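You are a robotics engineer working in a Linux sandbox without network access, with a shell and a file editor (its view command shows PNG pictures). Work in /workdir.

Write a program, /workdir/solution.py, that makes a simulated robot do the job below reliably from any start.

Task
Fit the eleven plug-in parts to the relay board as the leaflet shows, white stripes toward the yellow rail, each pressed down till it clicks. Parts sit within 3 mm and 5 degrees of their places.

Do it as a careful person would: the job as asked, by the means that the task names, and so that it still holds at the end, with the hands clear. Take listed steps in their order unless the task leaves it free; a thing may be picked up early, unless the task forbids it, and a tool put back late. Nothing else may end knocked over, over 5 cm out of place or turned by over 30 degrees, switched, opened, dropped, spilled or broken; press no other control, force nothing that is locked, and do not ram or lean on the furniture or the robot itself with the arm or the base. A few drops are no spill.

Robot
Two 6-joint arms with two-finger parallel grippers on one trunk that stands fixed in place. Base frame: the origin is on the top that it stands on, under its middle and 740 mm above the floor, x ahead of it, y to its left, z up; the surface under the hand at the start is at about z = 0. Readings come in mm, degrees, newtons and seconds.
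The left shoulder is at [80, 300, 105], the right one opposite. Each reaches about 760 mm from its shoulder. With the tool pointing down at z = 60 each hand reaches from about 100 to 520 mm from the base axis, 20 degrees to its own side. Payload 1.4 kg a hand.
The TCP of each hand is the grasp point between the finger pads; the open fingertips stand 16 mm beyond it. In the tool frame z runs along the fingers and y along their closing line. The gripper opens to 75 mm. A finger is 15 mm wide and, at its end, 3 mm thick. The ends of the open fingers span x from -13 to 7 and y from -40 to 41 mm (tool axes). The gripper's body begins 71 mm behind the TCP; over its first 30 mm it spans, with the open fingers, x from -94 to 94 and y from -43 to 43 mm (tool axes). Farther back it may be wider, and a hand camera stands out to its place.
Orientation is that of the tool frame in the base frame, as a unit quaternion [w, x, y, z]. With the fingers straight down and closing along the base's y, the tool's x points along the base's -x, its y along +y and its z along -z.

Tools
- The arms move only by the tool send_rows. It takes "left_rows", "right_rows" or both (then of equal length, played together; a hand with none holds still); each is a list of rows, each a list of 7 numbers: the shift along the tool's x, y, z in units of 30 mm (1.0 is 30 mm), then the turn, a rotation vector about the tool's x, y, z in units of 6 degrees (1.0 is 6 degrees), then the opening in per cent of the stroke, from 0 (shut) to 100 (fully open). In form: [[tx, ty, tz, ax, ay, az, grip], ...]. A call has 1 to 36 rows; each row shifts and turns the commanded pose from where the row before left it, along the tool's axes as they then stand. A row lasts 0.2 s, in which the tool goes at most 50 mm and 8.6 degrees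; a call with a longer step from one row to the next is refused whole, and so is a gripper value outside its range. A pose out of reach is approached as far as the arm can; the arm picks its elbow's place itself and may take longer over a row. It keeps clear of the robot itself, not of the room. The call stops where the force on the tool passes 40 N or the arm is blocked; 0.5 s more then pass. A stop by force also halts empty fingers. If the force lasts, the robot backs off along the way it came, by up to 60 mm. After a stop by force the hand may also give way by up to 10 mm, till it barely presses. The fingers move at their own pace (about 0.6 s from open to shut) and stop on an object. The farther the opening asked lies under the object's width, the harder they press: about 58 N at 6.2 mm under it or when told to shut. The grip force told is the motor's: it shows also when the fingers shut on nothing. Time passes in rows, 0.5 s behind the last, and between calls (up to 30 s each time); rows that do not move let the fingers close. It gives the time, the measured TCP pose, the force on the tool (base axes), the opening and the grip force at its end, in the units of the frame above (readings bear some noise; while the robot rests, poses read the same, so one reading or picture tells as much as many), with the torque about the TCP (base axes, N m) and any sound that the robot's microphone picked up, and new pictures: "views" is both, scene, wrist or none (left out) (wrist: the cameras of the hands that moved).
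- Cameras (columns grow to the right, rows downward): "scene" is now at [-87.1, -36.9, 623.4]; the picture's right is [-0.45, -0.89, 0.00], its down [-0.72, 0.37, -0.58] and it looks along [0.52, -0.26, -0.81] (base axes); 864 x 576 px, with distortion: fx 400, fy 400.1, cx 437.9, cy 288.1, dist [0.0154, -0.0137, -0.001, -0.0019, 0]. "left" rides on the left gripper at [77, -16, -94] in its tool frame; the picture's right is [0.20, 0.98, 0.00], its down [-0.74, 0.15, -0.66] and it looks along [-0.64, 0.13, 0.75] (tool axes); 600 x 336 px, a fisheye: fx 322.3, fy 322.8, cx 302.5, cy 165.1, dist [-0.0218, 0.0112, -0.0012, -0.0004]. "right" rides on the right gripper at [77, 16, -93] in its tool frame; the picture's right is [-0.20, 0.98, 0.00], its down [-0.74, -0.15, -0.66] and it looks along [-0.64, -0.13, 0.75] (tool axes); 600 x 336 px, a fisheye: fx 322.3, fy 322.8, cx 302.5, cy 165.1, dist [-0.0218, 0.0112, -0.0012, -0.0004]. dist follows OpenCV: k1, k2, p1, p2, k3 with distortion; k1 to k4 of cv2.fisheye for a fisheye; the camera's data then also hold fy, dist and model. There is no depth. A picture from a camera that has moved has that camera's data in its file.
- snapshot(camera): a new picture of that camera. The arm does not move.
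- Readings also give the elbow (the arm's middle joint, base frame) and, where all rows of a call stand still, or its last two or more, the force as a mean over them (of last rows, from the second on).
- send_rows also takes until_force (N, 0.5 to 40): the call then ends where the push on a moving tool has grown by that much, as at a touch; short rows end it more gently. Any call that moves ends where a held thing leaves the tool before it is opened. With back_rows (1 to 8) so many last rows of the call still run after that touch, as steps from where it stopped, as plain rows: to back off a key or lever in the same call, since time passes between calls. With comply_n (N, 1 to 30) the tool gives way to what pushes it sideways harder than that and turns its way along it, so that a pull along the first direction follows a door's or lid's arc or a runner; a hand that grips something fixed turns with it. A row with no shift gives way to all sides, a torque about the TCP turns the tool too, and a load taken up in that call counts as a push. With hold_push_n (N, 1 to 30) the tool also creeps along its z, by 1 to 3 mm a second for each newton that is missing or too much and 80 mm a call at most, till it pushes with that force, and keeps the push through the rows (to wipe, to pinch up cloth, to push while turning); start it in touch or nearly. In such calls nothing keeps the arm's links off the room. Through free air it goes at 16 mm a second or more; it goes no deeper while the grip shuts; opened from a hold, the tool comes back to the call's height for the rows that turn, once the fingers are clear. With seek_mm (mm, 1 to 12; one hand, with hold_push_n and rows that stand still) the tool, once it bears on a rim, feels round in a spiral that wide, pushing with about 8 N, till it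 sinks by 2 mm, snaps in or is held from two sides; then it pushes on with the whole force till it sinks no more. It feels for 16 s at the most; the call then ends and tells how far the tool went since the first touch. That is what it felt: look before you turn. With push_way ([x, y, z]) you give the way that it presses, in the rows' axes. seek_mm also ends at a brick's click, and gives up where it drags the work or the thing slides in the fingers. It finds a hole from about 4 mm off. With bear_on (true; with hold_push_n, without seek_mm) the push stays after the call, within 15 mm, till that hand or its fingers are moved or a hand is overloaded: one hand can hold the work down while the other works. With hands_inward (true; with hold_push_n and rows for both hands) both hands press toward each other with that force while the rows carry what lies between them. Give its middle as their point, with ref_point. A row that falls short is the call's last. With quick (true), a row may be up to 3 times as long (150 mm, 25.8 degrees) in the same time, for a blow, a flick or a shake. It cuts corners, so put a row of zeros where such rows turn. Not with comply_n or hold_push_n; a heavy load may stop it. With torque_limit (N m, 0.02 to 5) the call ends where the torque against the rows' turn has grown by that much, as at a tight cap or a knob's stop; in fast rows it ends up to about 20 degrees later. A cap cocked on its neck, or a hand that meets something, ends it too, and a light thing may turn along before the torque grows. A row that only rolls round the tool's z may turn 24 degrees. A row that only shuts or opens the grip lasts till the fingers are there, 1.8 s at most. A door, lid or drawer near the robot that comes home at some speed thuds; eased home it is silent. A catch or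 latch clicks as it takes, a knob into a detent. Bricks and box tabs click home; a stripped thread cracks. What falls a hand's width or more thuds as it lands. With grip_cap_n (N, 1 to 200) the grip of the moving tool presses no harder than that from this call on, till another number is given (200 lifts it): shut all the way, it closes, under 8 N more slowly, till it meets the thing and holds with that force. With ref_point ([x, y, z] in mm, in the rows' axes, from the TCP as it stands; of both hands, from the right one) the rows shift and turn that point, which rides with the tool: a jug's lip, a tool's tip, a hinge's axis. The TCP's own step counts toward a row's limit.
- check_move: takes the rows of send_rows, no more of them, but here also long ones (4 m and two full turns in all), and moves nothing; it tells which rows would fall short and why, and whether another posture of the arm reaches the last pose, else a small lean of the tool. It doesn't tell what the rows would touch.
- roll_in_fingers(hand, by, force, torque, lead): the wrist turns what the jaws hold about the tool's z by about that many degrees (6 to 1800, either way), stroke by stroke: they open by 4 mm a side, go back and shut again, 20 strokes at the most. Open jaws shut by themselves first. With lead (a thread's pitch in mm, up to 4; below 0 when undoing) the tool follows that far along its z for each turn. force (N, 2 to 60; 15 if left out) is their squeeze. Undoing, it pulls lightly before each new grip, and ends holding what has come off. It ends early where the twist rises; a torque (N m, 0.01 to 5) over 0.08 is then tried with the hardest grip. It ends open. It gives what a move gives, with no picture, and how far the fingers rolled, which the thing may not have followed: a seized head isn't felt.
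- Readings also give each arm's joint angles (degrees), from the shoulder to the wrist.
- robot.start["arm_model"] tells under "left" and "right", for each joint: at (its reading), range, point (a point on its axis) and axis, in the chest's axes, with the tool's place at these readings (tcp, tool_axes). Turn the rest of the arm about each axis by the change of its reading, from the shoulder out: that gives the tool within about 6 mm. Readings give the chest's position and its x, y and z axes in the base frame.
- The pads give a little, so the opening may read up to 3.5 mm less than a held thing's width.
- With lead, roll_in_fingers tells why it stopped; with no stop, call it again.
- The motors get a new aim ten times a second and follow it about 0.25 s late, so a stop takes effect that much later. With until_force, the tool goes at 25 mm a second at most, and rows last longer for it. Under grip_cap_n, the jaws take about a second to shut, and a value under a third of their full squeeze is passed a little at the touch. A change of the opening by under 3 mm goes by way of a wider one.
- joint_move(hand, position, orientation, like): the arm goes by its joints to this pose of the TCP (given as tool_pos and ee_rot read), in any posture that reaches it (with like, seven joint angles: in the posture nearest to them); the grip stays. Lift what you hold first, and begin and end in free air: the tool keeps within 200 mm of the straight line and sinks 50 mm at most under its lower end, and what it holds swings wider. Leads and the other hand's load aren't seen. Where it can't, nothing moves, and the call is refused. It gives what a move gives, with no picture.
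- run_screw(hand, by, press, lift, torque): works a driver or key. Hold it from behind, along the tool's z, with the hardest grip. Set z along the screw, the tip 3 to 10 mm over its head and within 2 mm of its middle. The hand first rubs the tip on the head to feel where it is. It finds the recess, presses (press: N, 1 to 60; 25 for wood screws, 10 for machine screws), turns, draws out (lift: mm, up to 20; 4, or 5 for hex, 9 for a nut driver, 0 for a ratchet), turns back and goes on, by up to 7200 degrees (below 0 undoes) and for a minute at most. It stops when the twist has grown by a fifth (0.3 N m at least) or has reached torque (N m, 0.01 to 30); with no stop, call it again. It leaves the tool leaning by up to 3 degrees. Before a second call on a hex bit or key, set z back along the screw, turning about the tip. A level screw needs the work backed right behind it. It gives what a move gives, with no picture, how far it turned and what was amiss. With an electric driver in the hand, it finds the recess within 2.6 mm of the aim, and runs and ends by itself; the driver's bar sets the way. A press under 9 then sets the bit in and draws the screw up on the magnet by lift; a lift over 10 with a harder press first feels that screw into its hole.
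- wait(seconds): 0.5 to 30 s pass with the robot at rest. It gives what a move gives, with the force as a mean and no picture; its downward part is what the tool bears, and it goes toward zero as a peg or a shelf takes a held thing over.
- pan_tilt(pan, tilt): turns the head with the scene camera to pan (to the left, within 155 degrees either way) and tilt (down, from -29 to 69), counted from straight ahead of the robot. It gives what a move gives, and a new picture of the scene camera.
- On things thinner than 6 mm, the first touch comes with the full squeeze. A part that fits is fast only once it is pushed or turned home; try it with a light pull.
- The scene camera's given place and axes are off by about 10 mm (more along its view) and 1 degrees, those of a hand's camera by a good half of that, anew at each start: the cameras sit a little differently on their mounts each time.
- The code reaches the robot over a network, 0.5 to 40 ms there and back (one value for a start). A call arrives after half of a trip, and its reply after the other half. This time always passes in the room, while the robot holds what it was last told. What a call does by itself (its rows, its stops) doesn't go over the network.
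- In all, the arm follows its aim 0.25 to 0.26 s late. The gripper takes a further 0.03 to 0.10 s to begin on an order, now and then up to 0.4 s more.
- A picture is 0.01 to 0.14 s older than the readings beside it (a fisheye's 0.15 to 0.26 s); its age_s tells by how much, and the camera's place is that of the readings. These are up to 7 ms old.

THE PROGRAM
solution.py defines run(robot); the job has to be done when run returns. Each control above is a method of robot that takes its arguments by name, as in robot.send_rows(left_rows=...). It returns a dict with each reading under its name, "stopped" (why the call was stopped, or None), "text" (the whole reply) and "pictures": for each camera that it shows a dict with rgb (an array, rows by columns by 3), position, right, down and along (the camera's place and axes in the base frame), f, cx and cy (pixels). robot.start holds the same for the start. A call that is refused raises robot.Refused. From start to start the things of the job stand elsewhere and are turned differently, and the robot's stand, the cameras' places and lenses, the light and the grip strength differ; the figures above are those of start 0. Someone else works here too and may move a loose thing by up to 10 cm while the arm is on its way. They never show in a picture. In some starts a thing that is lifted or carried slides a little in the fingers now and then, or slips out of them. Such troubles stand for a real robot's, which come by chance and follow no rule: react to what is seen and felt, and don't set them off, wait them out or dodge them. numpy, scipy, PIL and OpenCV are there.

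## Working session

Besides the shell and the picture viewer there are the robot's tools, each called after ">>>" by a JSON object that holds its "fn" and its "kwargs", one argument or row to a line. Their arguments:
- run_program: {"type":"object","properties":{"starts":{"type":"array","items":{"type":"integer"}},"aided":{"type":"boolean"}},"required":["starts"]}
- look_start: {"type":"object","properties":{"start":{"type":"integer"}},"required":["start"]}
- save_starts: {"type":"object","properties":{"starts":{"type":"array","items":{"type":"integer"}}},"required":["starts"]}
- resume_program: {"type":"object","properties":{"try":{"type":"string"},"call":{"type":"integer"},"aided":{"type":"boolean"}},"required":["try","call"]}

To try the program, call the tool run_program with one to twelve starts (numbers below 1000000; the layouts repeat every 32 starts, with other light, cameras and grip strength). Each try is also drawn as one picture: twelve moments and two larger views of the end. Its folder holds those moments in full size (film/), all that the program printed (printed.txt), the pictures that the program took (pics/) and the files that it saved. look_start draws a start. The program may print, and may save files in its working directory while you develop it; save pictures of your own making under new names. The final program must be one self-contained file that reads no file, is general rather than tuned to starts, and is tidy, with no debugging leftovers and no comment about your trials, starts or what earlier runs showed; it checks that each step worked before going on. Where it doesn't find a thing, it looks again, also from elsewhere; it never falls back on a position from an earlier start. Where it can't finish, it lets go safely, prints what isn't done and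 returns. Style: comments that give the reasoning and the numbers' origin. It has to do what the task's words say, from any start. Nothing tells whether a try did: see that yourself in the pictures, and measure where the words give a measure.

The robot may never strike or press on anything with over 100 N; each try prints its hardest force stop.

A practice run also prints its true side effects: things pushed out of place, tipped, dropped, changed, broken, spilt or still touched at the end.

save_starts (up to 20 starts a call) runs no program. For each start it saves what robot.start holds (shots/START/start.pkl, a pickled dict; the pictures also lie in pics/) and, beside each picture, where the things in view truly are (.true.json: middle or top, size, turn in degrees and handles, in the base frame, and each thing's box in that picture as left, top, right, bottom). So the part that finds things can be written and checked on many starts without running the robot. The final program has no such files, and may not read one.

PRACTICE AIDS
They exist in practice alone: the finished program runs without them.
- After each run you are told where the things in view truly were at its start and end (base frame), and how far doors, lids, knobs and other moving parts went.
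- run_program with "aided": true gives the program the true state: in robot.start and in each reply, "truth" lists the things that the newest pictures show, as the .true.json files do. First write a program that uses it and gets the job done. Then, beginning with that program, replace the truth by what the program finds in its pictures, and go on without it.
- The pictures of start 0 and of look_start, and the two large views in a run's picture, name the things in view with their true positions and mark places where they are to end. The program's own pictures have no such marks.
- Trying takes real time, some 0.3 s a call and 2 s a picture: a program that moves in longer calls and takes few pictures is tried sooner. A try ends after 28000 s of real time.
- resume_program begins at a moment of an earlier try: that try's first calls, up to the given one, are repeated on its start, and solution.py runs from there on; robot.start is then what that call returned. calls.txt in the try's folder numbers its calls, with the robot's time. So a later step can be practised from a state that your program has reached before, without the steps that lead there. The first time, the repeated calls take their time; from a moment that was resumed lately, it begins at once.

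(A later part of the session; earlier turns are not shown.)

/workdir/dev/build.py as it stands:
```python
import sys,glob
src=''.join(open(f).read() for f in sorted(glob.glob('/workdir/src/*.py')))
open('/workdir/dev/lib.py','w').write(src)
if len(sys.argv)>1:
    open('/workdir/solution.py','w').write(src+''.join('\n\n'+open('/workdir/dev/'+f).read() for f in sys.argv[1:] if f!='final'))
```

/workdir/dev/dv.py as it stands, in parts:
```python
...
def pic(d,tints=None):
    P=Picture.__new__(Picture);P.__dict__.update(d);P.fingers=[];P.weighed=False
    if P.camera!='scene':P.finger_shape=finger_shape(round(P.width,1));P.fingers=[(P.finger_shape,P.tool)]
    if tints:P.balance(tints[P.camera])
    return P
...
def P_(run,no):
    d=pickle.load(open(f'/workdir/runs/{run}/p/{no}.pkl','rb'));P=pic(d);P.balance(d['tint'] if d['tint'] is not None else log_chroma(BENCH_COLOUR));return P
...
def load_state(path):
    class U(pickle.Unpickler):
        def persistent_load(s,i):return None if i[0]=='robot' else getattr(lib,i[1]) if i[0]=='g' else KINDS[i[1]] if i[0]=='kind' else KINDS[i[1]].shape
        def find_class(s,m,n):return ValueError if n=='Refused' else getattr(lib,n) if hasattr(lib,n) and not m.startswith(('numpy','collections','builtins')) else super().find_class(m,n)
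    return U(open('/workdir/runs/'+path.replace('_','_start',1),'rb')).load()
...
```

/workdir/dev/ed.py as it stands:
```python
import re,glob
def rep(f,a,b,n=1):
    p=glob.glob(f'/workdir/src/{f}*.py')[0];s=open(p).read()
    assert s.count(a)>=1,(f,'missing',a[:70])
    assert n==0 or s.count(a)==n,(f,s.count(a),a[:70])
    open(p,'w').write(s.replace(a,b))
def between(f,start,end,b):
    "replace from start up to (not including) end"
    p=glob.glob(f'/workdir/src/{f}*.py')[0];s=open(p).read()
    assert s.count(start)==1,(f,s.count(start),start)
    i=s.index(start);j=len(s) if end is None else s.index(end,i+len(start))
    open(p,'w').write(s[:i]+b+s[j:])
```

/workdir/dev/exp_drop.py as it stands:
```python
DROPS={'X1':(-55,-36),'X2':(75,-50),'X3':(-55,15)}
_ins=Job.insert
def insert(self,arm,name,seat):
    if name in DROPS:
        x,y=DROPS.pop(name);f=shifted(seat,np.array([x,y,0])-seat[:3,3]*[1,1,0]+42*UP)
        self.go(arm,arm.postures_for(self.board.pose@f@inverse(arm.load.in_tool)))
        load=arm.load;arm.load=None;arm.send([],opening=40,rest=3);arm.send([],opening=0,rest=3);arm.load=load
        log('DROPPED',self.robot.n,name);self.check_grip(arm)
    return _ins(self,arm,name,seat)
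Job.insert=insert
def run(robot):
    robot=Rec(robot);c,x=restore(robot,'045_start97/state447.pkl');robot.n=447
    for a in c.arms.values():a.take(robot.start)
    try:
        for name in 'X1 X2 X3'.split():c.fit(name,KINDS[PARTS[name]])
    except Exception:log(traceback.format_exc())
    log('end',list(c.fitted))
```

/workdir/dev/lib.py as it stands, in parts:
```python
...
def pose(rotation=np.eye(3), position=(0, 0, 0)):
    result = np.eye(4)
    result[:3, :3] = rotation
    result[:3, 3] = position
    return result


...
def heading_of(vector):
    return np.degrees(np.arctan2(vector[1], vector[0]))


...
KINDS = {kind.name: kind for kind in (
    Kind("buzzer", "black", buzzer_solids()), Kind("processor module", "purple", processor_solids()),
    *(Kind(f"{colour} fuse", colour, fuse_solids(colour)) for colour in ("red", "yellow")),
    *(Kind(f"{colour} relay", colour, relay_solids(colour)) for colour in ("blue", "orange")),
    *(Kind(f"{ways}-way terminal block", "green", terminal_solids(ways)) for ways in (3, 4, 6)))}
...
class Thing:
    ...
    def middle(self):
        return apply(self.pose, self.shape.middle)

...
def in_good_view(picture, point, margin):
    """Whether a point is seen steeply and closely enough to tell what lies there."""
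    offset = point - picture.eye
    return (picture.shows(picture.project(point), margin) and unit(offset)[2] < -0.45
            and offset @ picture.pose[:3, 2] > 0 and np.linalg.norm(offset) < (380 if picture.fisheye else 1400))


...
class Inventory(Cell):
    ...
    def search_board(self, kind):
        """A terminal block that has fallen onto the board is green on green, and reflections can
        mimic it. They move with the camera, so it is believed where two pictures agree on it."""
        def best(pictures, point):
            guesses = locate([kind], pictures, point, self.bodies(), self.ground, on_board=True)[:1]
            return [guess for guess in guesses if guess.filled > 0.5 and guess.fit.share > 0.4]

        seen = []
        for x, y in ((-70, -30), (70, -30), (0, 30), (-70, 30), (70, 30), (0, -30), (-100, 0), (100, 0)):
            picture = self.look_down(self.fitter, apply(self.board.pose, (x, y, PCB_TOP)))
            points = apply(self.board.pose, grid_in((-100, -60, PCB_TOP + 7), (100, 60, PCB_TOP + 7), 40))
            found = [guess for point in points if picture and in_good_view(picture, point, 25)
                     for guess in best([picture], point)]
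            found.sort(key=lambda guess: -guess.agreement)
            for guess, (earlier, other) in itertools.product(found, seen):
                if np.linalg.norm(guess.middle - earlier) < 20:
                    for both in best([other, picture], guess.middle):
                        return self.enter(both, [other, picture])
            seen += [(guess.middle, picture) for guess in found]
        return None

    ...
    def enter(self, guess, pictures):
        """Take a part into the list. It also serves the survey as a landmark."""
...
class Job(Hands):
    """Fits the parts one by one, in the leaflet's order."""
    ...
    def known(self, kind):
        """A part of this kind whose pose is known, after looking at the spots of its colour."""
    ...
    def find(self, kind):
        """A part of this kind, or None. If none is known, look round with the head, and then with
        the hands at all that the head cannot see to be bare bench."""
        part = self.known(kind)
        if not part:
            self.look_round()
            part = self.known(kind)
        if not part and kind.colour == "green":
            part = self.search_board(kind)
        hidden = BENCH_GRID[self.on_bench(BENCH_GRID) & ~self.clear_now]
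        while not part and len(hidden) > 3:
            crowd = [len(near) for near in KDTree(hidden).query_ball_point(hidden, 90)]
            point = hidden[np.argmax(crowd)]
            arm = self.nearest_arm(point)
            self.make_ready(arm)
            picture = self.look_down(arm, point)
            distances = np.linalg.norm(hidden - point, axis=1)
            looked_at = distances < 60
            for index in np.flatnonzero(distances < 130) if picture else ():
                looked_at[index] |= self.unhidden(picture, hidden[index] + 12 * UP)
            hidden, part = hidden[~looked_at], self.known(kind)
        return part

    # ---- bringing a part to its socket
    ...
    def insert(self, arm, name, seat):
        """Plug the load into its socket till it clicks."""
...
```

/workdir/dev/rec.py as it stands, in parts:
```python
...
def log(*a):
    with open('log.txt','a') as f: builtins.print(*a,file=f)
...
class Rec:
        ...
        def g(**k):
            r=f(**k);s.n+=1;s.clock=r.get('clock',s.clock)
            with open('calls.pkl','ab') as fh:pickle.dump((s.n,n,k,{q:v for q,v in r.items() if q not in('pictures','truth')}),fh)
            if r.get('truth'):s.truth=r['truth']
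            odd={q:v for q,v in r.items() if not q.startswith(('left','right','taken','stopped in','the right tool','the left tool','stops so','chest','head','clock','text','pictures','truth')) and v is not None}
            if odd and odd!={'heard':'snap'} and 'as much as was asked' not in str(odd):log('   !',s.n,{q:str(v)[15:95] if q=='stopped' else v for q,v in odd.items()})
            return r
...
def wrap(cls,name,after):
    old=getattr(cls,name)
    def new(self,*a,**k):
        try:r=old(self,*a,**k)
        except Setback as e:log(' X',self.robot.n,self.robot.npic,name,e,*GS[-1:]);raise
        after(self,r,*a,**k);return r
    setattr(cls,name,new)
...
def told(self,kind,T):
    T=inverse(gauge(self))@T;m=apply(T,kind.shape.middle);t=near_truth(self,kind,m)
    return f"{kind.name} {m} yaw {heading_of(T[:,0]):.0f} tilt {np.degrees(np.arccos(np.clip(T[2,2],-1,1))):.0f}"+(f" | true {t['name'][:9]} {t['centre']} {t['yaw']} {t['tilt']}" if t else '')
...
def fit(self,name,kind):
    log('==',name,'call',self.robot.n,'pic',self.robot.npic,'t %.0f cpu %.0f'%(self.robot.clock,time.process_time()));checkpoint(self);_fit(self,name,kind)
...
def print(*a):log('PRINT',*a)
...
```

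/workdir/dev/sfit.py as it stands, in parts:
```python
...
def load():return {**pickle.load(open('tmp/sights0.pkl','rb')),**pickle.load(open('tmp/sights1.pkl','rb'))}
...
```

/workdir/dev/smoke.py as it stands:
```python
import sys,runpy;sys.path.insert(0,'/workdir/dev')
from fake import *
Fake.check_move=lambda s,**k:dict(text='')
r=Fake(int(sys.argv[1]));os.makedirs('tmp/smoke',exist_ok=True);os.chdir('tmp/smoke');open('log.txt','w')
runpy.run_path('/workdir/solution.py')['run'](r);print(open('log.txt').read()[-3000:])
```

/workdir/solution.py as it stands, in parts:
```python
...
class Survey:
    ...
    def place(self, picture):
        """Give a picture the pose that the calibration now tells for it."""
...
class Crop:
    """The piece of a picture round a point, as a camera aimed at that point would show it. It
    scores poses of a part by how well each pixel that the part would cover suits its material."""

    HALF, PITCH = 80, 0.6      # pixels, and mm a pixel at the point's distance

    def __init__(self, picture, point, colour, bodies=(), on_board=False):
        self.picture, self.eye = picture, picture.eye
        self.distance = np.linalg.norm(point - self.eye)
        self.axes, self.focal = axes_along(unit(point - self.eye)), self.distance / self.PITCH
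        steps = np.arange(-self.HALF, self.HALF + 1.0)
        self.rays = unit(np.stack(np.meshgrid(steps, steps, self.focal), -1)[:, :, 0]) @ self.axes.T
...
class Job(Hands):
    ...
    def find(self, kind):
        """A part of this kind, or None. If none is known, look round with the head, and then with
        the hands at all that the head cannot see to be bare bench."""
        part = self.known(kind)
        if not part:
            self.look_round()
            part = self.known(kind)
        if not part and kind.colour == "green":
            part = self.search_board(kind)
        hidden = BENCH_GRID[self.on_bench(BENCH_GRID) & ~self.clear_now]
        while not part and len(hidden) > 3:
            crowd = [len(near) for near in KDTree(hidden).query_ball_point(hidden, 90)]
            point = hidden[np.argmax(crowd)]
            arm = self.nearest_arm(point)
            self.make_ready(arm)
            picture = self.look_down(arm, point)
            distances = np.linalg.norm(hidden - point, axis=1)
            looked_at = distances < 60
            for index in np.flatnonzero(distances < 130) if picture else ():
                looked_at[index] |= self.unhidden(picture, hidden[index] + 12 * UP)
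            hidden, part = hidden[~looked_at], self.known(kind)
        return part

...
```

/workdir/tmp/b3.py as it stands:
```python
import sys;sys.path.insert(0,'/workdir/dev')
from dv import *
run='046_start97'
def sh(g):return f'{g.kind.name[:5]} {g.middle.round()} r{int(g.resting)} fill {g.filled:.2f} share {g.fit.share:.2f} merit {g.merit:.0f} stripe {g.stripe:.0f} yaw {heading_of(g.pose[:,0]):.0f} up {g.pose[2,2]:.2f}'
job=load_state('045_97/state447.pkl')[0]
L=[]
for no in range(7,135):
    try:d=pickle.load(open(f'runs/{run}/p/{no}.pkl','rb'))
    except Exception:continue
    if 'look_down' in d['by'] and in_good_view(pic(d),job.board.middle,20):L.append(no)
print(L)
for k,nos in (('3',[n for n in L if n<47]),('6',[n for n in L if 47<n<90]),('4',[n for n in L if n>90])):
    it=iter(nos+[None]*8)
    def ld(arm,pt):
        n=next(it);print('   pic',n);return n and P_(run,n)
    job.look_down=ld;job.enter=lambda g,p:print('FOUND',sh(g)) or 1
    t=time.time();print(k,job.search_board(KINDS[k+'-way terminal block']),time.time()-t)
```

```bash
cd /workdir; export OMP_NUM_THREADS=1 OPENBLAS_NUM_THREADS=1; python3 - <<'E'
import sys;sys.path.insert(0,'dev')
from ed import *
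between('64','''            found.sort(key=lambda guess''','''            seen += [(guess.middle''','''            found = {tuple(np.round(guess.middle / 15)): guess for guess in found}.values()
            agreed = [(both, [other, picture]) for guess in found for earlier, other in seen
                      if np.linalg.norm(guess.middle - earlier) < 20 for both in best([other, picture], guess.middle)]
            if agreed:
                return self.enter(*max(agreed, key=lambda entry: entry[0].agreement))
''')
rep('82','''        if not part and kind.colour == "green":
            part = self.search_board(kind)
''','')
rep('82','''            hidden, part = hidden[~looked_at], self.known(kind)
        return part
''','''            hidden, part = hidden[~looked_at], self.known(kind)
        return part or (self.search_board(kind) if kind.colour == "green" else None)
''')
E
grep -n "def search_board" -A24 src/64*; python3 dev/build.py rec.py; python3 tmp/b3.py | grep -v "pic"
cat > tmp/b4.py <<'E'
import sys;sys.path.insert(0,'/workdir/dev')
from dv import *
run='043_start96'
def sh(g):return f'{g.kind.name[:5]} {g.middle.round()} r{int(g.resting)} fill {g.filled:.2f} share {g.fit.share:.2f} merit {g.merit:.0f} stripe {g.stripe:.0f} yaw {heading_of(g.pose[:,0]):.0f} up {g.pose[2,2]:.2f}'
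job=load_state('043_96/state497.pkl')[0]
L=[]
for no in range(109,190):
    try:d=pickle.load(open(f'runs/{run}/p/{no}.pkl','rb'))
    except Exception:continue
    if 'look_down' in d['by'] and in_good_view(pic(d),job.board.middle,20):L.append(no)
print(L)
for k,nos in (('4',L),('3',L[::-1])):
    it=iter(nos+[None]*8)
    def ld(arm,pt):
        n=next(it);return n and P_(run,n)
    job.look_down=ld;job.enter=lambda g,p:print('FOUND',sh(g)) or 1
    t=time.time();print(k,job.search_board(KINDS[k+'-way terminal block']),time.time()-t)
E
python3 tmp/b4.py
```

```text
161:    def search_board(self, kind):
162-        """A terminal block that has fallen onto the board is green on green, and reflections can
163-        mimic it. They move with the camera, so it is believed where two pictures agree on it."""
164-        def best(pictures, point):
165-            guesses = locate([kind], pictures, point, self.bodies(), self.ground, on_board=True)[:1]
166-            return [guess for guess in guesses if guess.filled > 0.5 and guess.fit.share > 0.4]
167-
168-        seen = []
169-        for x, y in ((-70, -30), (70, -30), (0, 30), (-70, 30), (70, 30), (0, -30), (-100, 0), (100, 0)):
170-            picture = self.look_down(self.fitter, apply(self.board.pose, (x, y, PCB_TOP)))
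171-            points = apply(self.board.pose, grid_in((-100, -60, PCB_TOP + 7), (100, 60, PCB_TOP + 7), 40))
172-            found = [guess for point in points if picture and in_good_view(picture, point, 25)
173-                     for guess in best([picture], point)]
174-            found = {tuple(np.round(guess.middle / 15)): guess for guess in found}.values()
175-            agreed = [(both, [other, picture]) for guess in found for earlier, other in seen
176-                      if np.linalg.norm(guess.middle - earlier) < 20 for both in best([other, picture], guess.middle)]
177-            if agreed:
178-                return self.enter(*max(agreed, key=lambda entry: entry[0].agreement))
179-            seen += [(guess.middle, picture) for guess in found]
180-        return None
181-
182-    def forget_spots(self, colour, point):
183-        self.spots = [spot for spot in self.spots
184-                      if spot.colour != colour or np.linalg.norm(spot.middle - point) > 28]
185-
[14, 19, 21, 26, 27, 31, 34, 35, 37, 46, 55, 60, 65, 66, 67, 71, 72, 74, 81, 86, 88, 98, 103, 108, 109, 110, 114, 118, 125]
FOUND 3-way [ 314. -150.   31.] r0 fill 1.00 share 0.56 merit 198 stripe 0 yaw -89 up -0.11
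3 1 15.170406579971313
FOUND 6-way [ 277. -292.   33.] r0 fill 0.72 share 0.67 merit 286 stripe 1 yaw -96 up -0.11
6 1 36.343783378601074
FOUND 4-way [ 326. -149.   38.] r0 fill 0.66 share 0.41 merit 244 stripe 94 yaw -90 up 0.36
4 1 20.513407230377197
[113, 117, 118, 124, 127, 130, 131, 133, 139, 141, 144, 151, 156, 161, 164, 167, 172, 178, 179, 182, 185, 186]
4 None 25.205722093582153
3 None 32.69158172607422
```

```bash
cd /workdir; cat >> dev/exp_drop.py <<'F'
_lr=Job.look_round
def look_round(self):
    r=_lr(self);self.clear_now=np.ones_like(self.clear_now);return r
Job.look_round=look_round
wrap(Job,'search_board',lambda s,r,k:log('search board',s.robot.n,s.robot.npic,r and told(s,r.kind,r.pose)))
F
python3 dev/build.py rec.py exp_drop.py
```

```text
(no output)
```

>>> {"fn": "resume_program", "kwargs": {
  "try": "045_start97",
  "call": 447
}}

```text
start 97: the program ran to its end; ended at 1494 s after 343 calls; force stops 0; side effects: none; picture: runs/047_start97/film.png
truly, at the start (base frame, mm): blue relay middle [306.0, -33.0, 15.0], turned -90.0 degrees; orange relay middle [557.0, 38.0, 19.0], turned -87.0 degrees; orange relay middle [379.0, 269.0, 19.0], turned -165.0 degrees; blue relay middle [438.0, -532.0, 19.0], turned 160.0 degrees; red fuse middle [201.0, 16.0, 5.0], turned -38.0 degrees; processor module middle [322.0, -368.0, 16.0], turned -99.0 degrees; plug-in buzzer middle [490.0, 46.0, 16.0], turned 131.0 degrees; three-way terminal block middle [459.0, -358.0, 13.0], turned 155.0 degrees; six-way terminal block middle [257.0, -568.0, 13.0], turned -31.0 degrees; four-way terminal block middle [500.0, 209.0, 13.0], turned -119.0 degrees; leaflet middle [591.0, -227.0, 133.0], turned -88.0 degrees; kitting block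 middle [325.0, -470.0, 6.0], turned -90.0 degrees; kitting block middle [325.0, 70.0, 6.0], turned -90.0 degrees
truly, at the end (base frame, mm): blue relay middle [381.0, -116.0, 45.0], turned -90.0 degrees; orange relay middle [381.0, -166.0, 45.0], turned -90.0 degrees; orange relay middle [381.0, -216.0, 45.0], turned -90.0 degrees; blue relay middle [381.0, -266.0, 45.0], turned -90.0 degrees; red fuse middle [329.0, -116.0, 40.0], turned 90.0 degrees; yellow fuse middle [329.0, -172.0, 40.0], turned 90.0 degrees; processor module middle [329.0, -236.0, 39.0], turned -89.0 degrees; plug-in buzzer middle [323.0, -298.0, 41.0], turned -90.0 degrees; three-way terminal block middle [278.0, -116.0, 39.0], turned -90.0 degrees; six-way terminal block middle [278.0, -176.0, 39.0], turned -90.0 degrees; four-way terminal block middle [278.0, -240.0, 39.0], turned -90.0 degrees; kitting block middle [325.0, -470.0, 6.0], turned -90.0 degrees; leaflet middle [591.0, -227.0, 133.0], turned -88.0 degrees; kitting block middle [325.0, 70.0, 6.0], turned -90.0 degrees
```

```bash
cd /workdir; cut -c1-170 runs/047_start97/log.txt | grep -v "^  load"
```

```text
== X1 call 447 pic 0 t 0 cpu 1
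inspect 2 green [ 449.9 -358.8   12. ] -> 3-way terminal block [ 459.2 -358.1   13.1] yaw 155 tilt 1
  recheck 3 [ 0.5  0.4 -0.5  1.3 -0.9  0.5] 0.19/0.28/98 3-way terminal block [ 459.7 -357.8   12.6] yaw 156 tilt 3
  picked 461 right  width 14.1 of 15.0 [-0.  -1.  15.4] [ 0.  0. -1.]
DROPPED 466 X1
PRINT setback at X1: the 3-way terminal block has slipped out
inspect 6 green [ 289.7 -149.2   12. ] -> None
inspect 8 green [ 235.2 -581.4   12. ] -> 6-way terminal block [ 257.4 -567.6   13.2] yaw -31 tilt 0
inspect 10 green [488.4 197.6  12. ] -> 4-way terminal block [499.8 207.6  13. ] yaw -119 tilt 0
look round 13 bla(-46,-814) 2 0
search board 498 16 3-way terminal block [ 299.7 -145.4   37. ] yaw -90 tilt 0
  recheck 17 [ 0.1  0.  -0.6 -0.1  0.  -0.1] -0.34/0.26/-46 3-way terminal block [ 299.9 -145.3   36.4] yaw -90 tilt 0
  picked 505 right  width 13.8 of 14.2 [ 1.  -0.  15.4] [ 0.  0. -1.]
  push 519 3-way terminal block True 3:3.9 o3:2.3 7:-1.5! end [-0.9  1.3 -1.5  0.   0.5  0. ] F [1.  0.7 7.4] z [ 0.  0. -1.]
  seated 21 3-way terminal block True 1.00/0.64/179 -0.68/0.25/-64
== X2 call 525 pic 21 t 1025 cpu 39
  recheck 22 [-0.6 -1.   1.5 -0.6  0.  -0.1] 0.04/0.40/98 6-way terminal block [ 256.8 -568.7   14.7] yaw -31 tilt 1
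  picked 532 right  width 29.6 of 30.0 [-0.  -2.  16.9] [-0.  -0.2 -1. ]
DROPPED 537 X2
PRINT setback at X2: the 6-way terminal block has slipped out
inspect 25 green [ 275.5 -279.9   12. ] -> 6-way terminal block [ 261.6 -276.2   32. ] yaw -89 tilt 83
  recheck 26 [ 0.2  0.7  0.6 -0.8  0.5 -0.7] 0.54/0.35/317 6-way terminal block [ 261.8 -275.5   32.6] yaw -90 tilt 82
  picked 550 right  width 29.1 of 30.0 [-0.  -3.  17.6] [-0.  -1.  -0.3]
  approach 559 short 7.0 [ 0.7 -2.4  7.5]
  recheck 29 [ 1.  -0.6  0.1 -0.2 -0.1  0.5] 0.53/0.29/525 6-way terminal block [ 150.8 -559.2    7.5] yaw -105 tilt 91
  set down 563
  recheck 30 [ 0.3  0.9  2.3  0.1 -0.1  0.3] 0.78/0.47/795 6-way terminal block [ 151.1 -558.2    9.8] yaw -104 tilt 91
  picked 573 right  width 29.4 of 30.0 [-0.  -1.  19.1] [-0.  -0.8 -0.6]
  approach 585 short 4.6 [-0.   4.4  6.7]
  recheck 33 [-0.7  2.7 -0.   0.4 -0.2  0. ] 0.67/0.40/662 6-way terminal block [148.2 111.6  12.9] yaw -180 tilt 0
  set down 589
  recheck 34 [ 0.8  0.5  0.2 -0.1 -0.1  0.4] 0.24/0.31/188 6-way terminal block [149.1 112.   13.2] yaw -179 tilt 0
  picked 596 right  width 14.0 of 14.2 [ 1.  -0.  15.4] [ 0.  0. -1.]
  push 613 6-way terminal block True 3:3.9 o3:1.9 7:-1.8! end [-0.8  2.1 -1.8  0.4  0.   0.1] F [1.5 0.1 7.4] z [-0. -0. -1.]
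  seated 38 6-way terminal block True 1.00/0.77/357 -1.77/0.26/-170
== X3 call 619 pic 38 t 1180 cpu 72
  recheck 39 [ 2.   4.8  0.1 -0.1 -0.4  0.6] 0.73/0.30/351 4-way terminal block [501.8 212.3  13.1] yaw -118 tilt 0
  picked 627 right  width 13.9 of 14.2 [-5.   0.  23.6] [-0.8  0.  -0.6]
DROPPED 632 X3
PRINT setback at X3: the 4-way terminal block has slipped out
inspect 42 green [ 339.6 -156.6   12. ] -> None
look round 45 bla(-46,-814) 2 0
search board 654 49 4-way terminal block [356.3 -82.5  28. ] yaw -118 tilt 86
 X 657 50 recheck the 4-way terminal block is not where it was -0.25/0.35/-31
 X 657 50 pick the 4-way terminal block is not where it was -0.25/0.35/-31
PRINT setback at X3: the 4-way terminal block is not where it was
inspect 54 green [347.3 -86.5  28. ] -> 4-way terminal block [355.9 -82.7  32.2] yaw 64 tilt 90
  recheck 55 [ 0.3 -0.  -0.7 -0.6 -0.3 -0.7] 0.96/0.72/379 4-way terminal block [356.2 -82.7  31.6] yaw 63 tilt 90
  picked 676 right  width 19.4 of 20.0 [ 0.   1.  13.9] [ 0.   0.9 -0.5]
  approach 688 short 5.1 [ 4.5 -0.6  7.1]
  recheck 58 [-0.7 -0.1  1.2  0.  -0.1 -0.3] 0.58/0.63/442 4-way terminal block [ 153.3 -556.8    8.5] yaw 89 tilt 90
  set down 692
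  recheck 59 [ 0.1 -0.   0.6  0.  -0.   0.6] 0.59/0.66/448 4-way terminal block [ 153.4 -556.8    9.1] yaw 90 tilt 90
  picked 700 right  width 19.5 of 20.0 [ 0.   1.  13.9] [ 0.   0.9 -0.5]
  approach 710 short 5.7 [ 4.2 -2.7  7.5]
  recheck 62 [-0.   0.5  1.1  0.  -0.1  0.1] 0.54/0.52/404 4-way terminal block [ 153.8 -558.4    8.4] yaw 90 tilt 90
  set down 714
  recheck 63 [-0.7  0.1  0.2  0.1  0.1  0.1] 0.73/0.72/527 4-way terminal block [ 153.  -558.3    8.6] yaw 90 tilt 90
  picked 722 right  width 19.3 of 20.0 [ 0.   0.  13.2] [ 0.   0.8 -0.6]
  push 740 4-way terminal block False 3:6.3 o3:5.5 7:5.4 end [-1.1  1.3  5.4  0.1  0.3  0.3] F [2.1 1.1 1.1] z [ 0.8 -0.  -0.6]
  shown 744
PRINT setback at X3: the 4-way terminal block cannot be seated as it now sits
  approach 751 short 4.4 [-2.6  3.7  5.2]
  aside 753 {} [131.1 -95.5  13.2]
inspect 70 green [131.1 -95.5  13.2] -> 4-way terminal block [139.6 -90.5  13.1] yaw 30 tilt 0
  recheck 71 [ 0.2  0.4 -0.4  0.4 -0.2 -0.1] 0.31/0.22/165 4-way terminal block [139.7 -90.   12.7] yaw 30 tilt 0
  picked 770 right  width 14.1 of 14.2 [-1.   0.  15.4] [ 0.  0. -1.]
  push 784 4-way terminal block True 3:3.7 o3:2.5 7:-0.7! end [-0.3 -1.2 -0.7 -0.4 -0.   0.1] F [0.8 0.2 7. ] z [-0.  0. -1.]
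  seated 75 4-way terminal block True 1.00/0.59/219 -0.41/0.17/-38
end ['BZ1', 'U1', 'F1', 'F2', 'K1', 'K2', 'K3', 'K4', 'X1', 'X2', 'X3']
```

```bash
cd /workdir; export OMP_NUM_THREADS=1 OPENBLAS_NUM_THREADS=1; diff -r tmp/src_045 src; cat dev/build.py; ls runs | tail -4
```

```text
diff -r tmp/src_045/50_find.py src/50_find.py
41a42,52
> def lighter_green(rgb, on_pcb):
>     """Where green is lighter and fuller than most of the PCB, as a terminal block's upper faces
>     are by about a half. Beside a lamp's reflection, the PCB itself may look so."""
>     green, excess = likeness(rgb, "green"), rgb[..., 1] - (rgb[..., 0] + rgb[..., 2]) / 2
>     plain = on_pcb & (green > 0.5)
>     if plain.sum() < 50:
>         return 0 * green
>     lighter, fuller = (values / np.median(values[plain]) for values in (rgb[..., 1], excess))
>     return green * ramp(lighter, 1.25, 1.45) * ramp(fuller, 0.95, 1.15)
> 
> 
diff -r tmp/src_045/52_locate.py src/52_locate.py
11c11
<     def __init__(self, picture, point, colour, bodies=()):
---
>     def __init__(self, picture, point, colour, bodies=(), on_board=False):
39a40,44
>         plain = 0.15 * own * alike
>         if on_board and colour == "green":
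>             # Only a block's upper faces stand out from the PCB; plain PCB speaks a little against it.
>             lit = lighter_green(rgb, alike > 0.5) * alike * shown * (1 - widened(material == MATERIAL["green"]))
>             self.own, plain, alike = self.own + lit, -plain * (1 - lit), 0.6 * alike
43c48
<         maps[MATERIAL[colour]] = self.own + 0.15 * own * alike - ground - 0.9 * white + 1.5 * glare - 0.4 * other
---
>         maps[MATERIAL[colour]] = self.own + plain - ground - 0.9 * white + 1.5 * glare - 0.4 * other
181c186
< def locate(kinds, pictures, point, bodies, ground):
---
> def locate(kinds, pictures, point, bodies, ground, on_board=False):
184c189
<     crops = [Crop(picture, point, kinds[0].colour, bodies) for picture in pictures]
---
>     crops = [Crop(picture, point, kinds[0].colour, bodies, on_board) for picture in pictures]
diff -r tmp/src_045/64_inventory.py src/64_inventory.py
160a161,181
>     def search_board(self, kind):
>         """A terminal block that has fallen onto the board is green on green, and reflections can
>         mimic it. They move with the camera, so it is believed where two pictures agree on it."""
>         def best(pictures, point):
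>             guesses = locate([kind], pictures, point, self.bodies(), self.ground, on_board=True)[:1]
>             return [guess for guess in guesses if guess.filled > 0.5 and guess.fit.share > 0.4]
> 
>         seen = []
>         for x, y in ((-70, -30), (70, -30), (0, 30), (-70, 30), (70, 30), (0, -30), (-100, 0), (100, 0)):
>             picture = self.look_down(self.fitter, apply(self.board.pose, (x, y, PCB_TOP)))
>             points = apply(self.board.pose, grid_in((-100, -60, PCB_TOP + 7), (100, 60, PCB_TOP + 7), 40))
>             found = [guess for point in points if picture and in_good_view(picture, point, 25)
>                      for guess in best([picture], point)]
>             found = {tuple(np.round(guess.middle / 15)): guess for guess in found}.values()
>             agreed = [(both, [other, picture]) for guess in found for earlier, other in seen
>                       if np.linalg.norm(guess.middle - earlier) < 20 for both in best([other, picture], guess.middle)]
>             if agreed:
>                 return self.enter(*max(agreed, key=lambda entry: entry[0].agreement))
>             seen += [(guess.middle, picture) for guess in found]
>         return None
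> 
diff -r tmp/src_045/78_hands.py src/78_hands.py
46c46
<         crop = Crop(picture, part.middle, kind.colour, bodies)
---
>         crop = Crop(picture, part.middle, kind.colour, bodies, on_board=self.ground(part.middle) == PCB_TOP)
diff -r tmp/src_045/82_job.py src/82_job.py
90c90
<         return part
---
>         return part or (self.search_board(kind) if kind.colour == "green" else None)
import sys,glob
src=''.join(open(f).read() for f in sorted(glob.glob('/workdir/src/*.py')))
open('/workdir/dev/lib.py','w').write(src)
if len(sys.argv)>1:
    open('/workdir/solution.py','w').write(src+''.join('\n\n'+open('/workdir/dev/'+f).read() for f in sys.argv[1:] if f!='final'))
045_start124
045_start97
046_start97
047_start97
```

```bash
cd /workdir; export OMP_NUM_THREADS=1 OPENBLAS_NUM_THREADS=1; python3 - <<'E'
import sys;sys.path.insert(0,'dev')
from ed import *
rep('52','''    scores poses of a part by how well each pixel that the part would cover suits its material."""''','''    scores poses of a part by how well each pixel that the part would cover suits its material.
    `on_board` tells that the part is thought to lie loose on the PCB."""''')
rep('64','''            found = {tuple(np.round(guess.middle / 15))''','''            # Neighbouring points lead to the same block: keep one guess for each place.
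            found = {tuple(np.round(guess.middle / 15))''')
rep('82','''        the hands at all that the head cannot see to be bare bench."""''','''        the hands at all that the head cannot see to be bare bench, and last on the board."""''')
E
python3 dev/build.py final; python3 dev/lint.py; sed -n 1,45p solution.py; grep -nE "open\(|pickle|truth|runs/|trial|\bstart [0-9]|layout|debug|TODO|print\(" solution.py; rm -rf tmp/smoke; timeout 100 python3 dev/smoke.py 3 2>&1 | tail -3; python3 dev/build.py final; cp solution.py tmp/final_048.py; md5sum solution.py
```

```text
3293 lines
"""Fits the eleven plug-in parts to the relay board, in the leaflet's order.

The arms are soft and their readings are degrees off, so the cameras have the last word. Board,
parts and fingers are modelled as convex solids, and their poses are found by fitting these
models to the pictures. The same fits calibrate the cameras and the joints (Survey).

For each part the robot
  1. finds it: the head spots its colour, and a hand looks at it from two sides (Inventory);
  2. plans a grasp that also suits its socket; a part that lies badly is first dragged, fetched,
     or set down and taken anew, if need be by the other hand (Plan, Hands);
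  3. aims it from one picture of both part and socket, lets the pins feel for their slots, and
     presses in steps till the click is heard (Job.insert);
  4. looks whether it is seated, with its stripe toward the yellow rail (Job.confirm).
A step that goes wrong raises Setback: the hands are freed, and the part is sought again.
"""
import collections
import contextlib
import copy
import functools
import heapq
import itertools

import cv2
import numpy as np
from scipy.linalg import block_diag
from scipy.spatial import ConvexHull, KDTree
from scipy.spatial.transform import Rotation

UP = np.array([0.0, 0.0, 1.0])


class Setback(Exception):
    """A step did not work out; the caller may try another way."""


class Stuck(Exception):
    """An arm is stopped at every move; more tries could do harm."""


# -------------------------------------------------------------------------------------------- poses
# Lengths are in mm. A pose is a 4 x 4 matrix; angles are in degrees unless said otherwise.

def turn(rotvec):
    """Rotation matrix of a rotation vector in radians."""
    return cv2.Rodrigues(np.asarray(rotvec, float))[0]
3212:            print(f"setback at {what}: {trouble}")
3230:                print(f"setback at freeing the {arm.hand} hand: {trouble}")
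3241:                    print(f"no {kind.name} is to be found")
3277:            print(stuck)
3281:        print("not fitted: " + ", ".join(left) if left else "all eleven parts are fitted")
setback at getting ready: the right hand's camera cannot make out the board
not fitted: BZ1 (buzzer), U1 (processor module), F1 (red fuse), F2 (yellow fuse), K1 (blue relay), K2 (orange relay), K3 (orange relay), K4 (blue relay), X1 (3-way terminal block), X2 (6-way terminal block), X3 (4-way terminal block)

243f5d0c7c813b9106c12a0ae057aedf  solution.py
```

>>> {"fn": "run_program", "kwargs": {
  "starts": [128,135,137,139,154]
}}

```text
start 128: the program ran to its end; ended at 1010 s after 606 calls; force stops 0; side effects: none; picture: runs/048_start128/film.png
truly, at the start (base frame, mm): blue relay middle [231.0, -101.0, 19.0], turned 160.0 degrees; orange relay middle [473.0, -132.0, 19.0], turned -178.0 degrees; orange relay middle [359.0, 140.0, 19.0], turned -80.0 degrees; blue relay middle [538.0, -545.0, 19.0], turned -112.0 degrees; red fuse middle [211.0, -27.0, 5.0], turned -118.0 degrees; yellow fuse middle [386.0, -443.0, 9.0], turned 86.0 degrees; processor module middle [465.0, -698.0, 13.0], turned -38.0 degrees; plug-in buzzer middle [463.0, -197.0, 16.0], turned 47.0 degrees; three-way terminal block middle [344.0, -440.0, 17.0], turned -149.0 degrees; six-way terminal block middle [329.0, -723.0, 13.0], turned -167.0 degrees; four-way terminal block middle [130.0, 91.0, 13.0], turned -64.0 degrees; kitting block middle [325.0, -570.0, 6.0], turned -90.0 degrees; kitting block middle [325.0, -30.0, 6.0], turned -90.0 degrees
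truly, at the end (base frame, mm): blue relay middle [381.0, -216.0, 45.0], turned -90.0 degrees; orange relay middle [381.0, -266.0, 45.0], turned -90.0 degrees; orange relay middle [381.0, -316.0, 45.0], turned -90.0 degrees; blue relay middle [381.0, -366.0, 45.0], turned -90.0 degrees; red fuse middle [329.0, -216.0, 40.0], turned 90.0 degrees; yellow fuse middle [329.0, -272.0, 40.0], turned 90.0 degrees; processor module middle [329.0, -336.0, 39.0], turned -91.0 degrees; plug-in buzzer middle [323.0, -398.0, 41.0], turned -90.0 degrees; three-way terminal block middle [278.0, -216.0, 39.0], turned -90.0 degrees; six-way terminal block middle [278.0, -276.0, 39.0], turned -90.0 degrees; four-way terminal block middle [278.0, -340.0, 39.0], turned -90.0 degrees; kitting block middle [325.0, -570.0, 6.0], turned -90.0 degrees
all eleven parts are fitted

start 135: the program ran to its end; ended at 997 s after 582 calls; force stops 0; side effects: none; picture: runs/048_start135/film.png
truly, at the start (base frame, mm): blue relay middle [391.0, 242.0, 19.0], turned 73.0 degrees; orange relay middle [60.0, 61.0, 19.0], turned 96.0 degrees; orange relay middle [534.0, 55.0, 19.0], turned 59.0 degrees; blue relay middle [155.0, -291.0, 19.0], turned -178.0 degrees; red fuse middle [317.0, 213.0, 5.0], turned 179.0 degrees; yellow fuse middle [199.0, -465.0, 5.0], turned 175.0 degrees; processor module middle [497.0, -533.0, 13.0], turned -36.0 degrees; plug-in buzzer middle [454.0, -264.0, 16.0], turned 114.0 degrees; three-way terminal block middle [228.0, -226.0, 13.0], turned -137.0 degrees; six-way terminal block middle [193.0, -371.0, 13.0], turned 101.0 degrees; four-way terminal block middle [181.0, -106.0, 13.0], turned 91.0 degrees; kitting block middle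 [325.0, -470.0, 6.0], turned -90.0 degrees; kitting block middle [325.0, 70.0, 6.0], turned -90.0 degrees
truly, at the end (base frame, mm): blue relay middle [381.0, -266.0, 45.0], turned -90.0 degrees; orange relay middle [381.0, -216.0, 45.0], turned -90.0 degrees; orange relay middle [381.0, -166.0, 45.0], turned -90.0 degrees; blue relay middle [381.0, -115.0, 45.0], turned -90.0 degrees; red fuse middle [329.0, -116.0, 40.0], turned 90.0 degrees; yellow fuse middle [329.0, -172.0, 40.0], turned 90.0 degrees; processor module middle [329.0, -236.0, 39.0], turned -90.0 degrees; plug-in buzzer middle [323.0, -298.0, 41.0], turned -90.0 degrees; three-way terminal block middle [278.0, -116.0, 39.0], turned -90.0 degrees; six-way terminal block middle [278.0, -176.0, 39.0], turned -90.0 degrees; four-way terminal block middle [278.0, -240.0, 39.0], turned -90.0 degrees; kitting block middle [325.0, -470.0, 6.0], turned -90.0 degrees
all eleven parts are fitted

start 137: the program ran to its end; ended at 1041 s after 574 calls; force stops 0; side effects: none; picture: runs/048_start137/film.png
truly, at the start (base frame, mm): blue relay middle [220.0, 184.0, 19.0], turned 165.0 degrees; orange relay middle [273.0, 254.0, 19.0], turned -83.0 degrees; orange relay middle [454.0, -147.0, 19.0], turned 8.0 degrees; blue relay middle [168.0, -247.0, 19.0], turned 133.0 degrees; red fuse middle [207.0, -48.0, 5.0], turned 19.0 degrees; yellow fuse middle [218.0, -276.0, 5.0], turned 7.0 degrees; processor module middle [85.0, -463.0, 13.0], turned -7.0 degrees; plug-in buzzer middle [195.0, -355.0, 16.0], turned 39.0 degrees; three-way terminal block middle [378.0, -615.0, 13.0], turned -18.0 degrees; six-way terminal block middle [169.0, -149.0, 13.0], turned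 106.0 degrees; four-way terminal block middle [327.0, -38.0, 13.0], turned 27.0 degrees; leaflet middle [592.0, -233.0, 133.0], turned -87.0 degrees; kitting block middle [347.0, -504.0, 6.0], turned -108.0 degrees; kitting block middle [325.0, 70.0, 6.0], turned -90.0 degrees
truly, at the end (base frame, mm): blue relay middle [381.0, -266.0, 45.0], turned -90.0 degrees; orange relay middle [381.0, -216.0, 45.0], turned -90.0 degrees; orange relay middle [381.0, -166.0, 45.0], turned -90.0 degrees; blue relay middle [381.0, -116.0, 45.0], turned -90.0 degrees; red fuse middle [329.0, -116.0, 40.0], turned 90.0 degrees; yellow fuse middle [329.0, -172.0, 40.0], turned 90.0 degrees; processor module middle [329.0, -236.0, 39.0], turned -90.0 degrees; plug-in buzzer middle [323.0, -298.0, 41.0], turned -90.0 degrees; three-way terminal block middle [278.0, -116.0, 39.0], turned -90.0 degrees; six-way terminal block middle [278.0, -176.0, 39.0], turned -90.0 degrees; four-way terminal block middle [278.0, -240.0, 39.0], turned -90.0 degrees; kitting block middle [347.0, -504.0, 6.0], turned -108.0 degrees
all eleven parts are fitted

start 139: the program ran to its end; ended at 1233 s after 725 calls; force stops 0; side effects: none; picture: runs/048_start139/film.png
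truly, at the start (base frame, mm): blue relay middle [216.0, -49.0, 19.0], turned -32.0 degrees; orange relay middle [347.0, -39.0, 13.0], turned -90.0 degrees; orange relay middle [477.0, 23.0, 19.0], turned 4.0 degrees; blue relay middle [143.0, -518.0, 19.0], turned 93.0 degrees; red fuse middle [493.0, -27.0, 5.0], turned 0.0 degrees; yellow fuse middle [435.0, -524.0, 17.0], turned -101.0 degrees; processor module middle [157.0, -601.0, 13.0], turned 69.0 degrees; plug-in buzzer middle [376.0, 213.0, 16.0], turned -63.0 degrees; three-way terminal block middle [401.0, -599.0, 13.0], turned 56.0 degrees; six-way terminal block middle [441.0, -196.0, 13.0], turned -9.0 degrees; four-way terminal block middle [229.0, -222.0, 13.0], turned -173.0 degrees; leaflet middle [592.0, -288.0, 133.0], turned -91.0 degrees; kitting block middle [388.0, -504.0, 6.0], turned -83.0 degrees; kitting block middle [325.0, 70.0, 6.0], turned -90.0 degrees
truly, at the end (base frame, mm): blue relay middle [381.0, -116.0, 45.0], turned -90.0 degrees; orange relay middle [381.0, -216.0, 45.0], turned -90.0 degrees; orange relay middle [381.0, -166.0, 45.0], turned -90.0 degrees; blue relay middle [381.0, -266.0, 45.0], turned -90.0 degrees; red fuse middle [329.0, -116.0, 40.0], turned 90.0 degrees; yellow fuse middle [329.0, -172.0, 40.0], turned -90.0 degrees; processor module middle [329.0, -236.0, 39.0], turned -90.0 degrees; plug-in buzzer middle [323.0, -298.0, 41.0], turned -90.0 degrees; three-way terminal block middle [278.0, -116.0, 39.0], turned -89.0 degrees; six-way terminal block middle [278.0, -176.0, 39.0], turned -90.0 degrees; four-way terminal block middle [278.0, -240.0, 39.0], turned -90.0 degrees; kitting block middle [388.0, -504.0, 6.0], turned -83.0 degrees
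setback at BZ1: the buzzer does not go into BZ1
all eleven parts are fitted

start 154: the program ran to its end; ended at 1288 s after 726 calls; force stops 0; side effects: none; picture: runs/048_start154/film.png
truly, at the start (base frame, mm): blue relay middle [252.0, 203.0, 19.0], turned -12.0 degrees; orange relay middle [105.0, 122.0, 19.0], turned -104.0 degrees; orange relay middle [310.0, 113.0, 19.0], turned -131.0 degrees; blue relay middle [662.0, -498.0, 19.0], turned -25.0 degrees; red fuse middle [177.0, -117.0, 9.0], turned -60.0 degrees; yellow fuse middle [703.0, -287.0, 5.0], turned -123.0 degrees; processor module middle [614.0, -248.0, 13.0], turned 172.0 degrees; plug-in buzzer middle [180.0, -266.0, 16.0], turned -117.0 degrees; three-way terminal block middle [201.0, -226.0, 13.0], turned -19.0 degrees; six-way terminal block middle [463.0, -337.0, 8.0], turned 47.0 degrees; four-way terminal block middle [377.0, -10.0, 13.0], turned 60.0 degrees; kitting block middle [562.0, -385.0, 6.0], turned -45.0 degrees; leaflet middle [587.0, -2.0, 133.0], turned -49.0 degrees; kitting block middle [180.0, -4.0, 6.0], turned -45.0 degrees
truly, at the end (base frame, mm): blue relay middle [351.0, -95.0, 45.0], turned -45.0 degrees; orange relay middle [422.0, -166.0, 45.0], turned -45.0 degrees; orange relay middle [387.0, -131.0, 45.0], turned -45.0 degrees; blue relay middle [457.0, -202.0, 45.0], turned -45.0 degrees; red fuse middle [315.0, -132.0, 40.0], turned 135.0 degrees; yellow fuse middle [354.0, -172.0, 40.0], turned 135.0 degrees; processor module middle [400.0, -217.0, 39.0], turned -45.0 degrees; plug-in buzzer middle [439.0, -265.0, 41.0], turned -45.0 degrees; three-way terminal block middle [279.0, -168.0, 39.0], turned -45.0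 degrees; six-way terminal block middle [321.0, -211.0, 39.0], turned -45.0 degrees; four-way terminal block middle [366.0, -256.0, 39.0], turned -45.0 degrees
setback at F2: no free way
all eleven parts are fitted
```

```bash
cd /workdir; for s in 128 135 137 139 154; do echo "## $s"; cat runs/048_start$s/printed.txt; done
```

```text
## 128
all eleven parts are fitted
## 135
all eleven parts are fitted
## 137
all eleven parts are fitted
## 139
setback at BZ1: the buzzer does not go into BZ1
all eleven parts are fitted
## 154
setback at F2: no free way
all eleven parts are fitted
```

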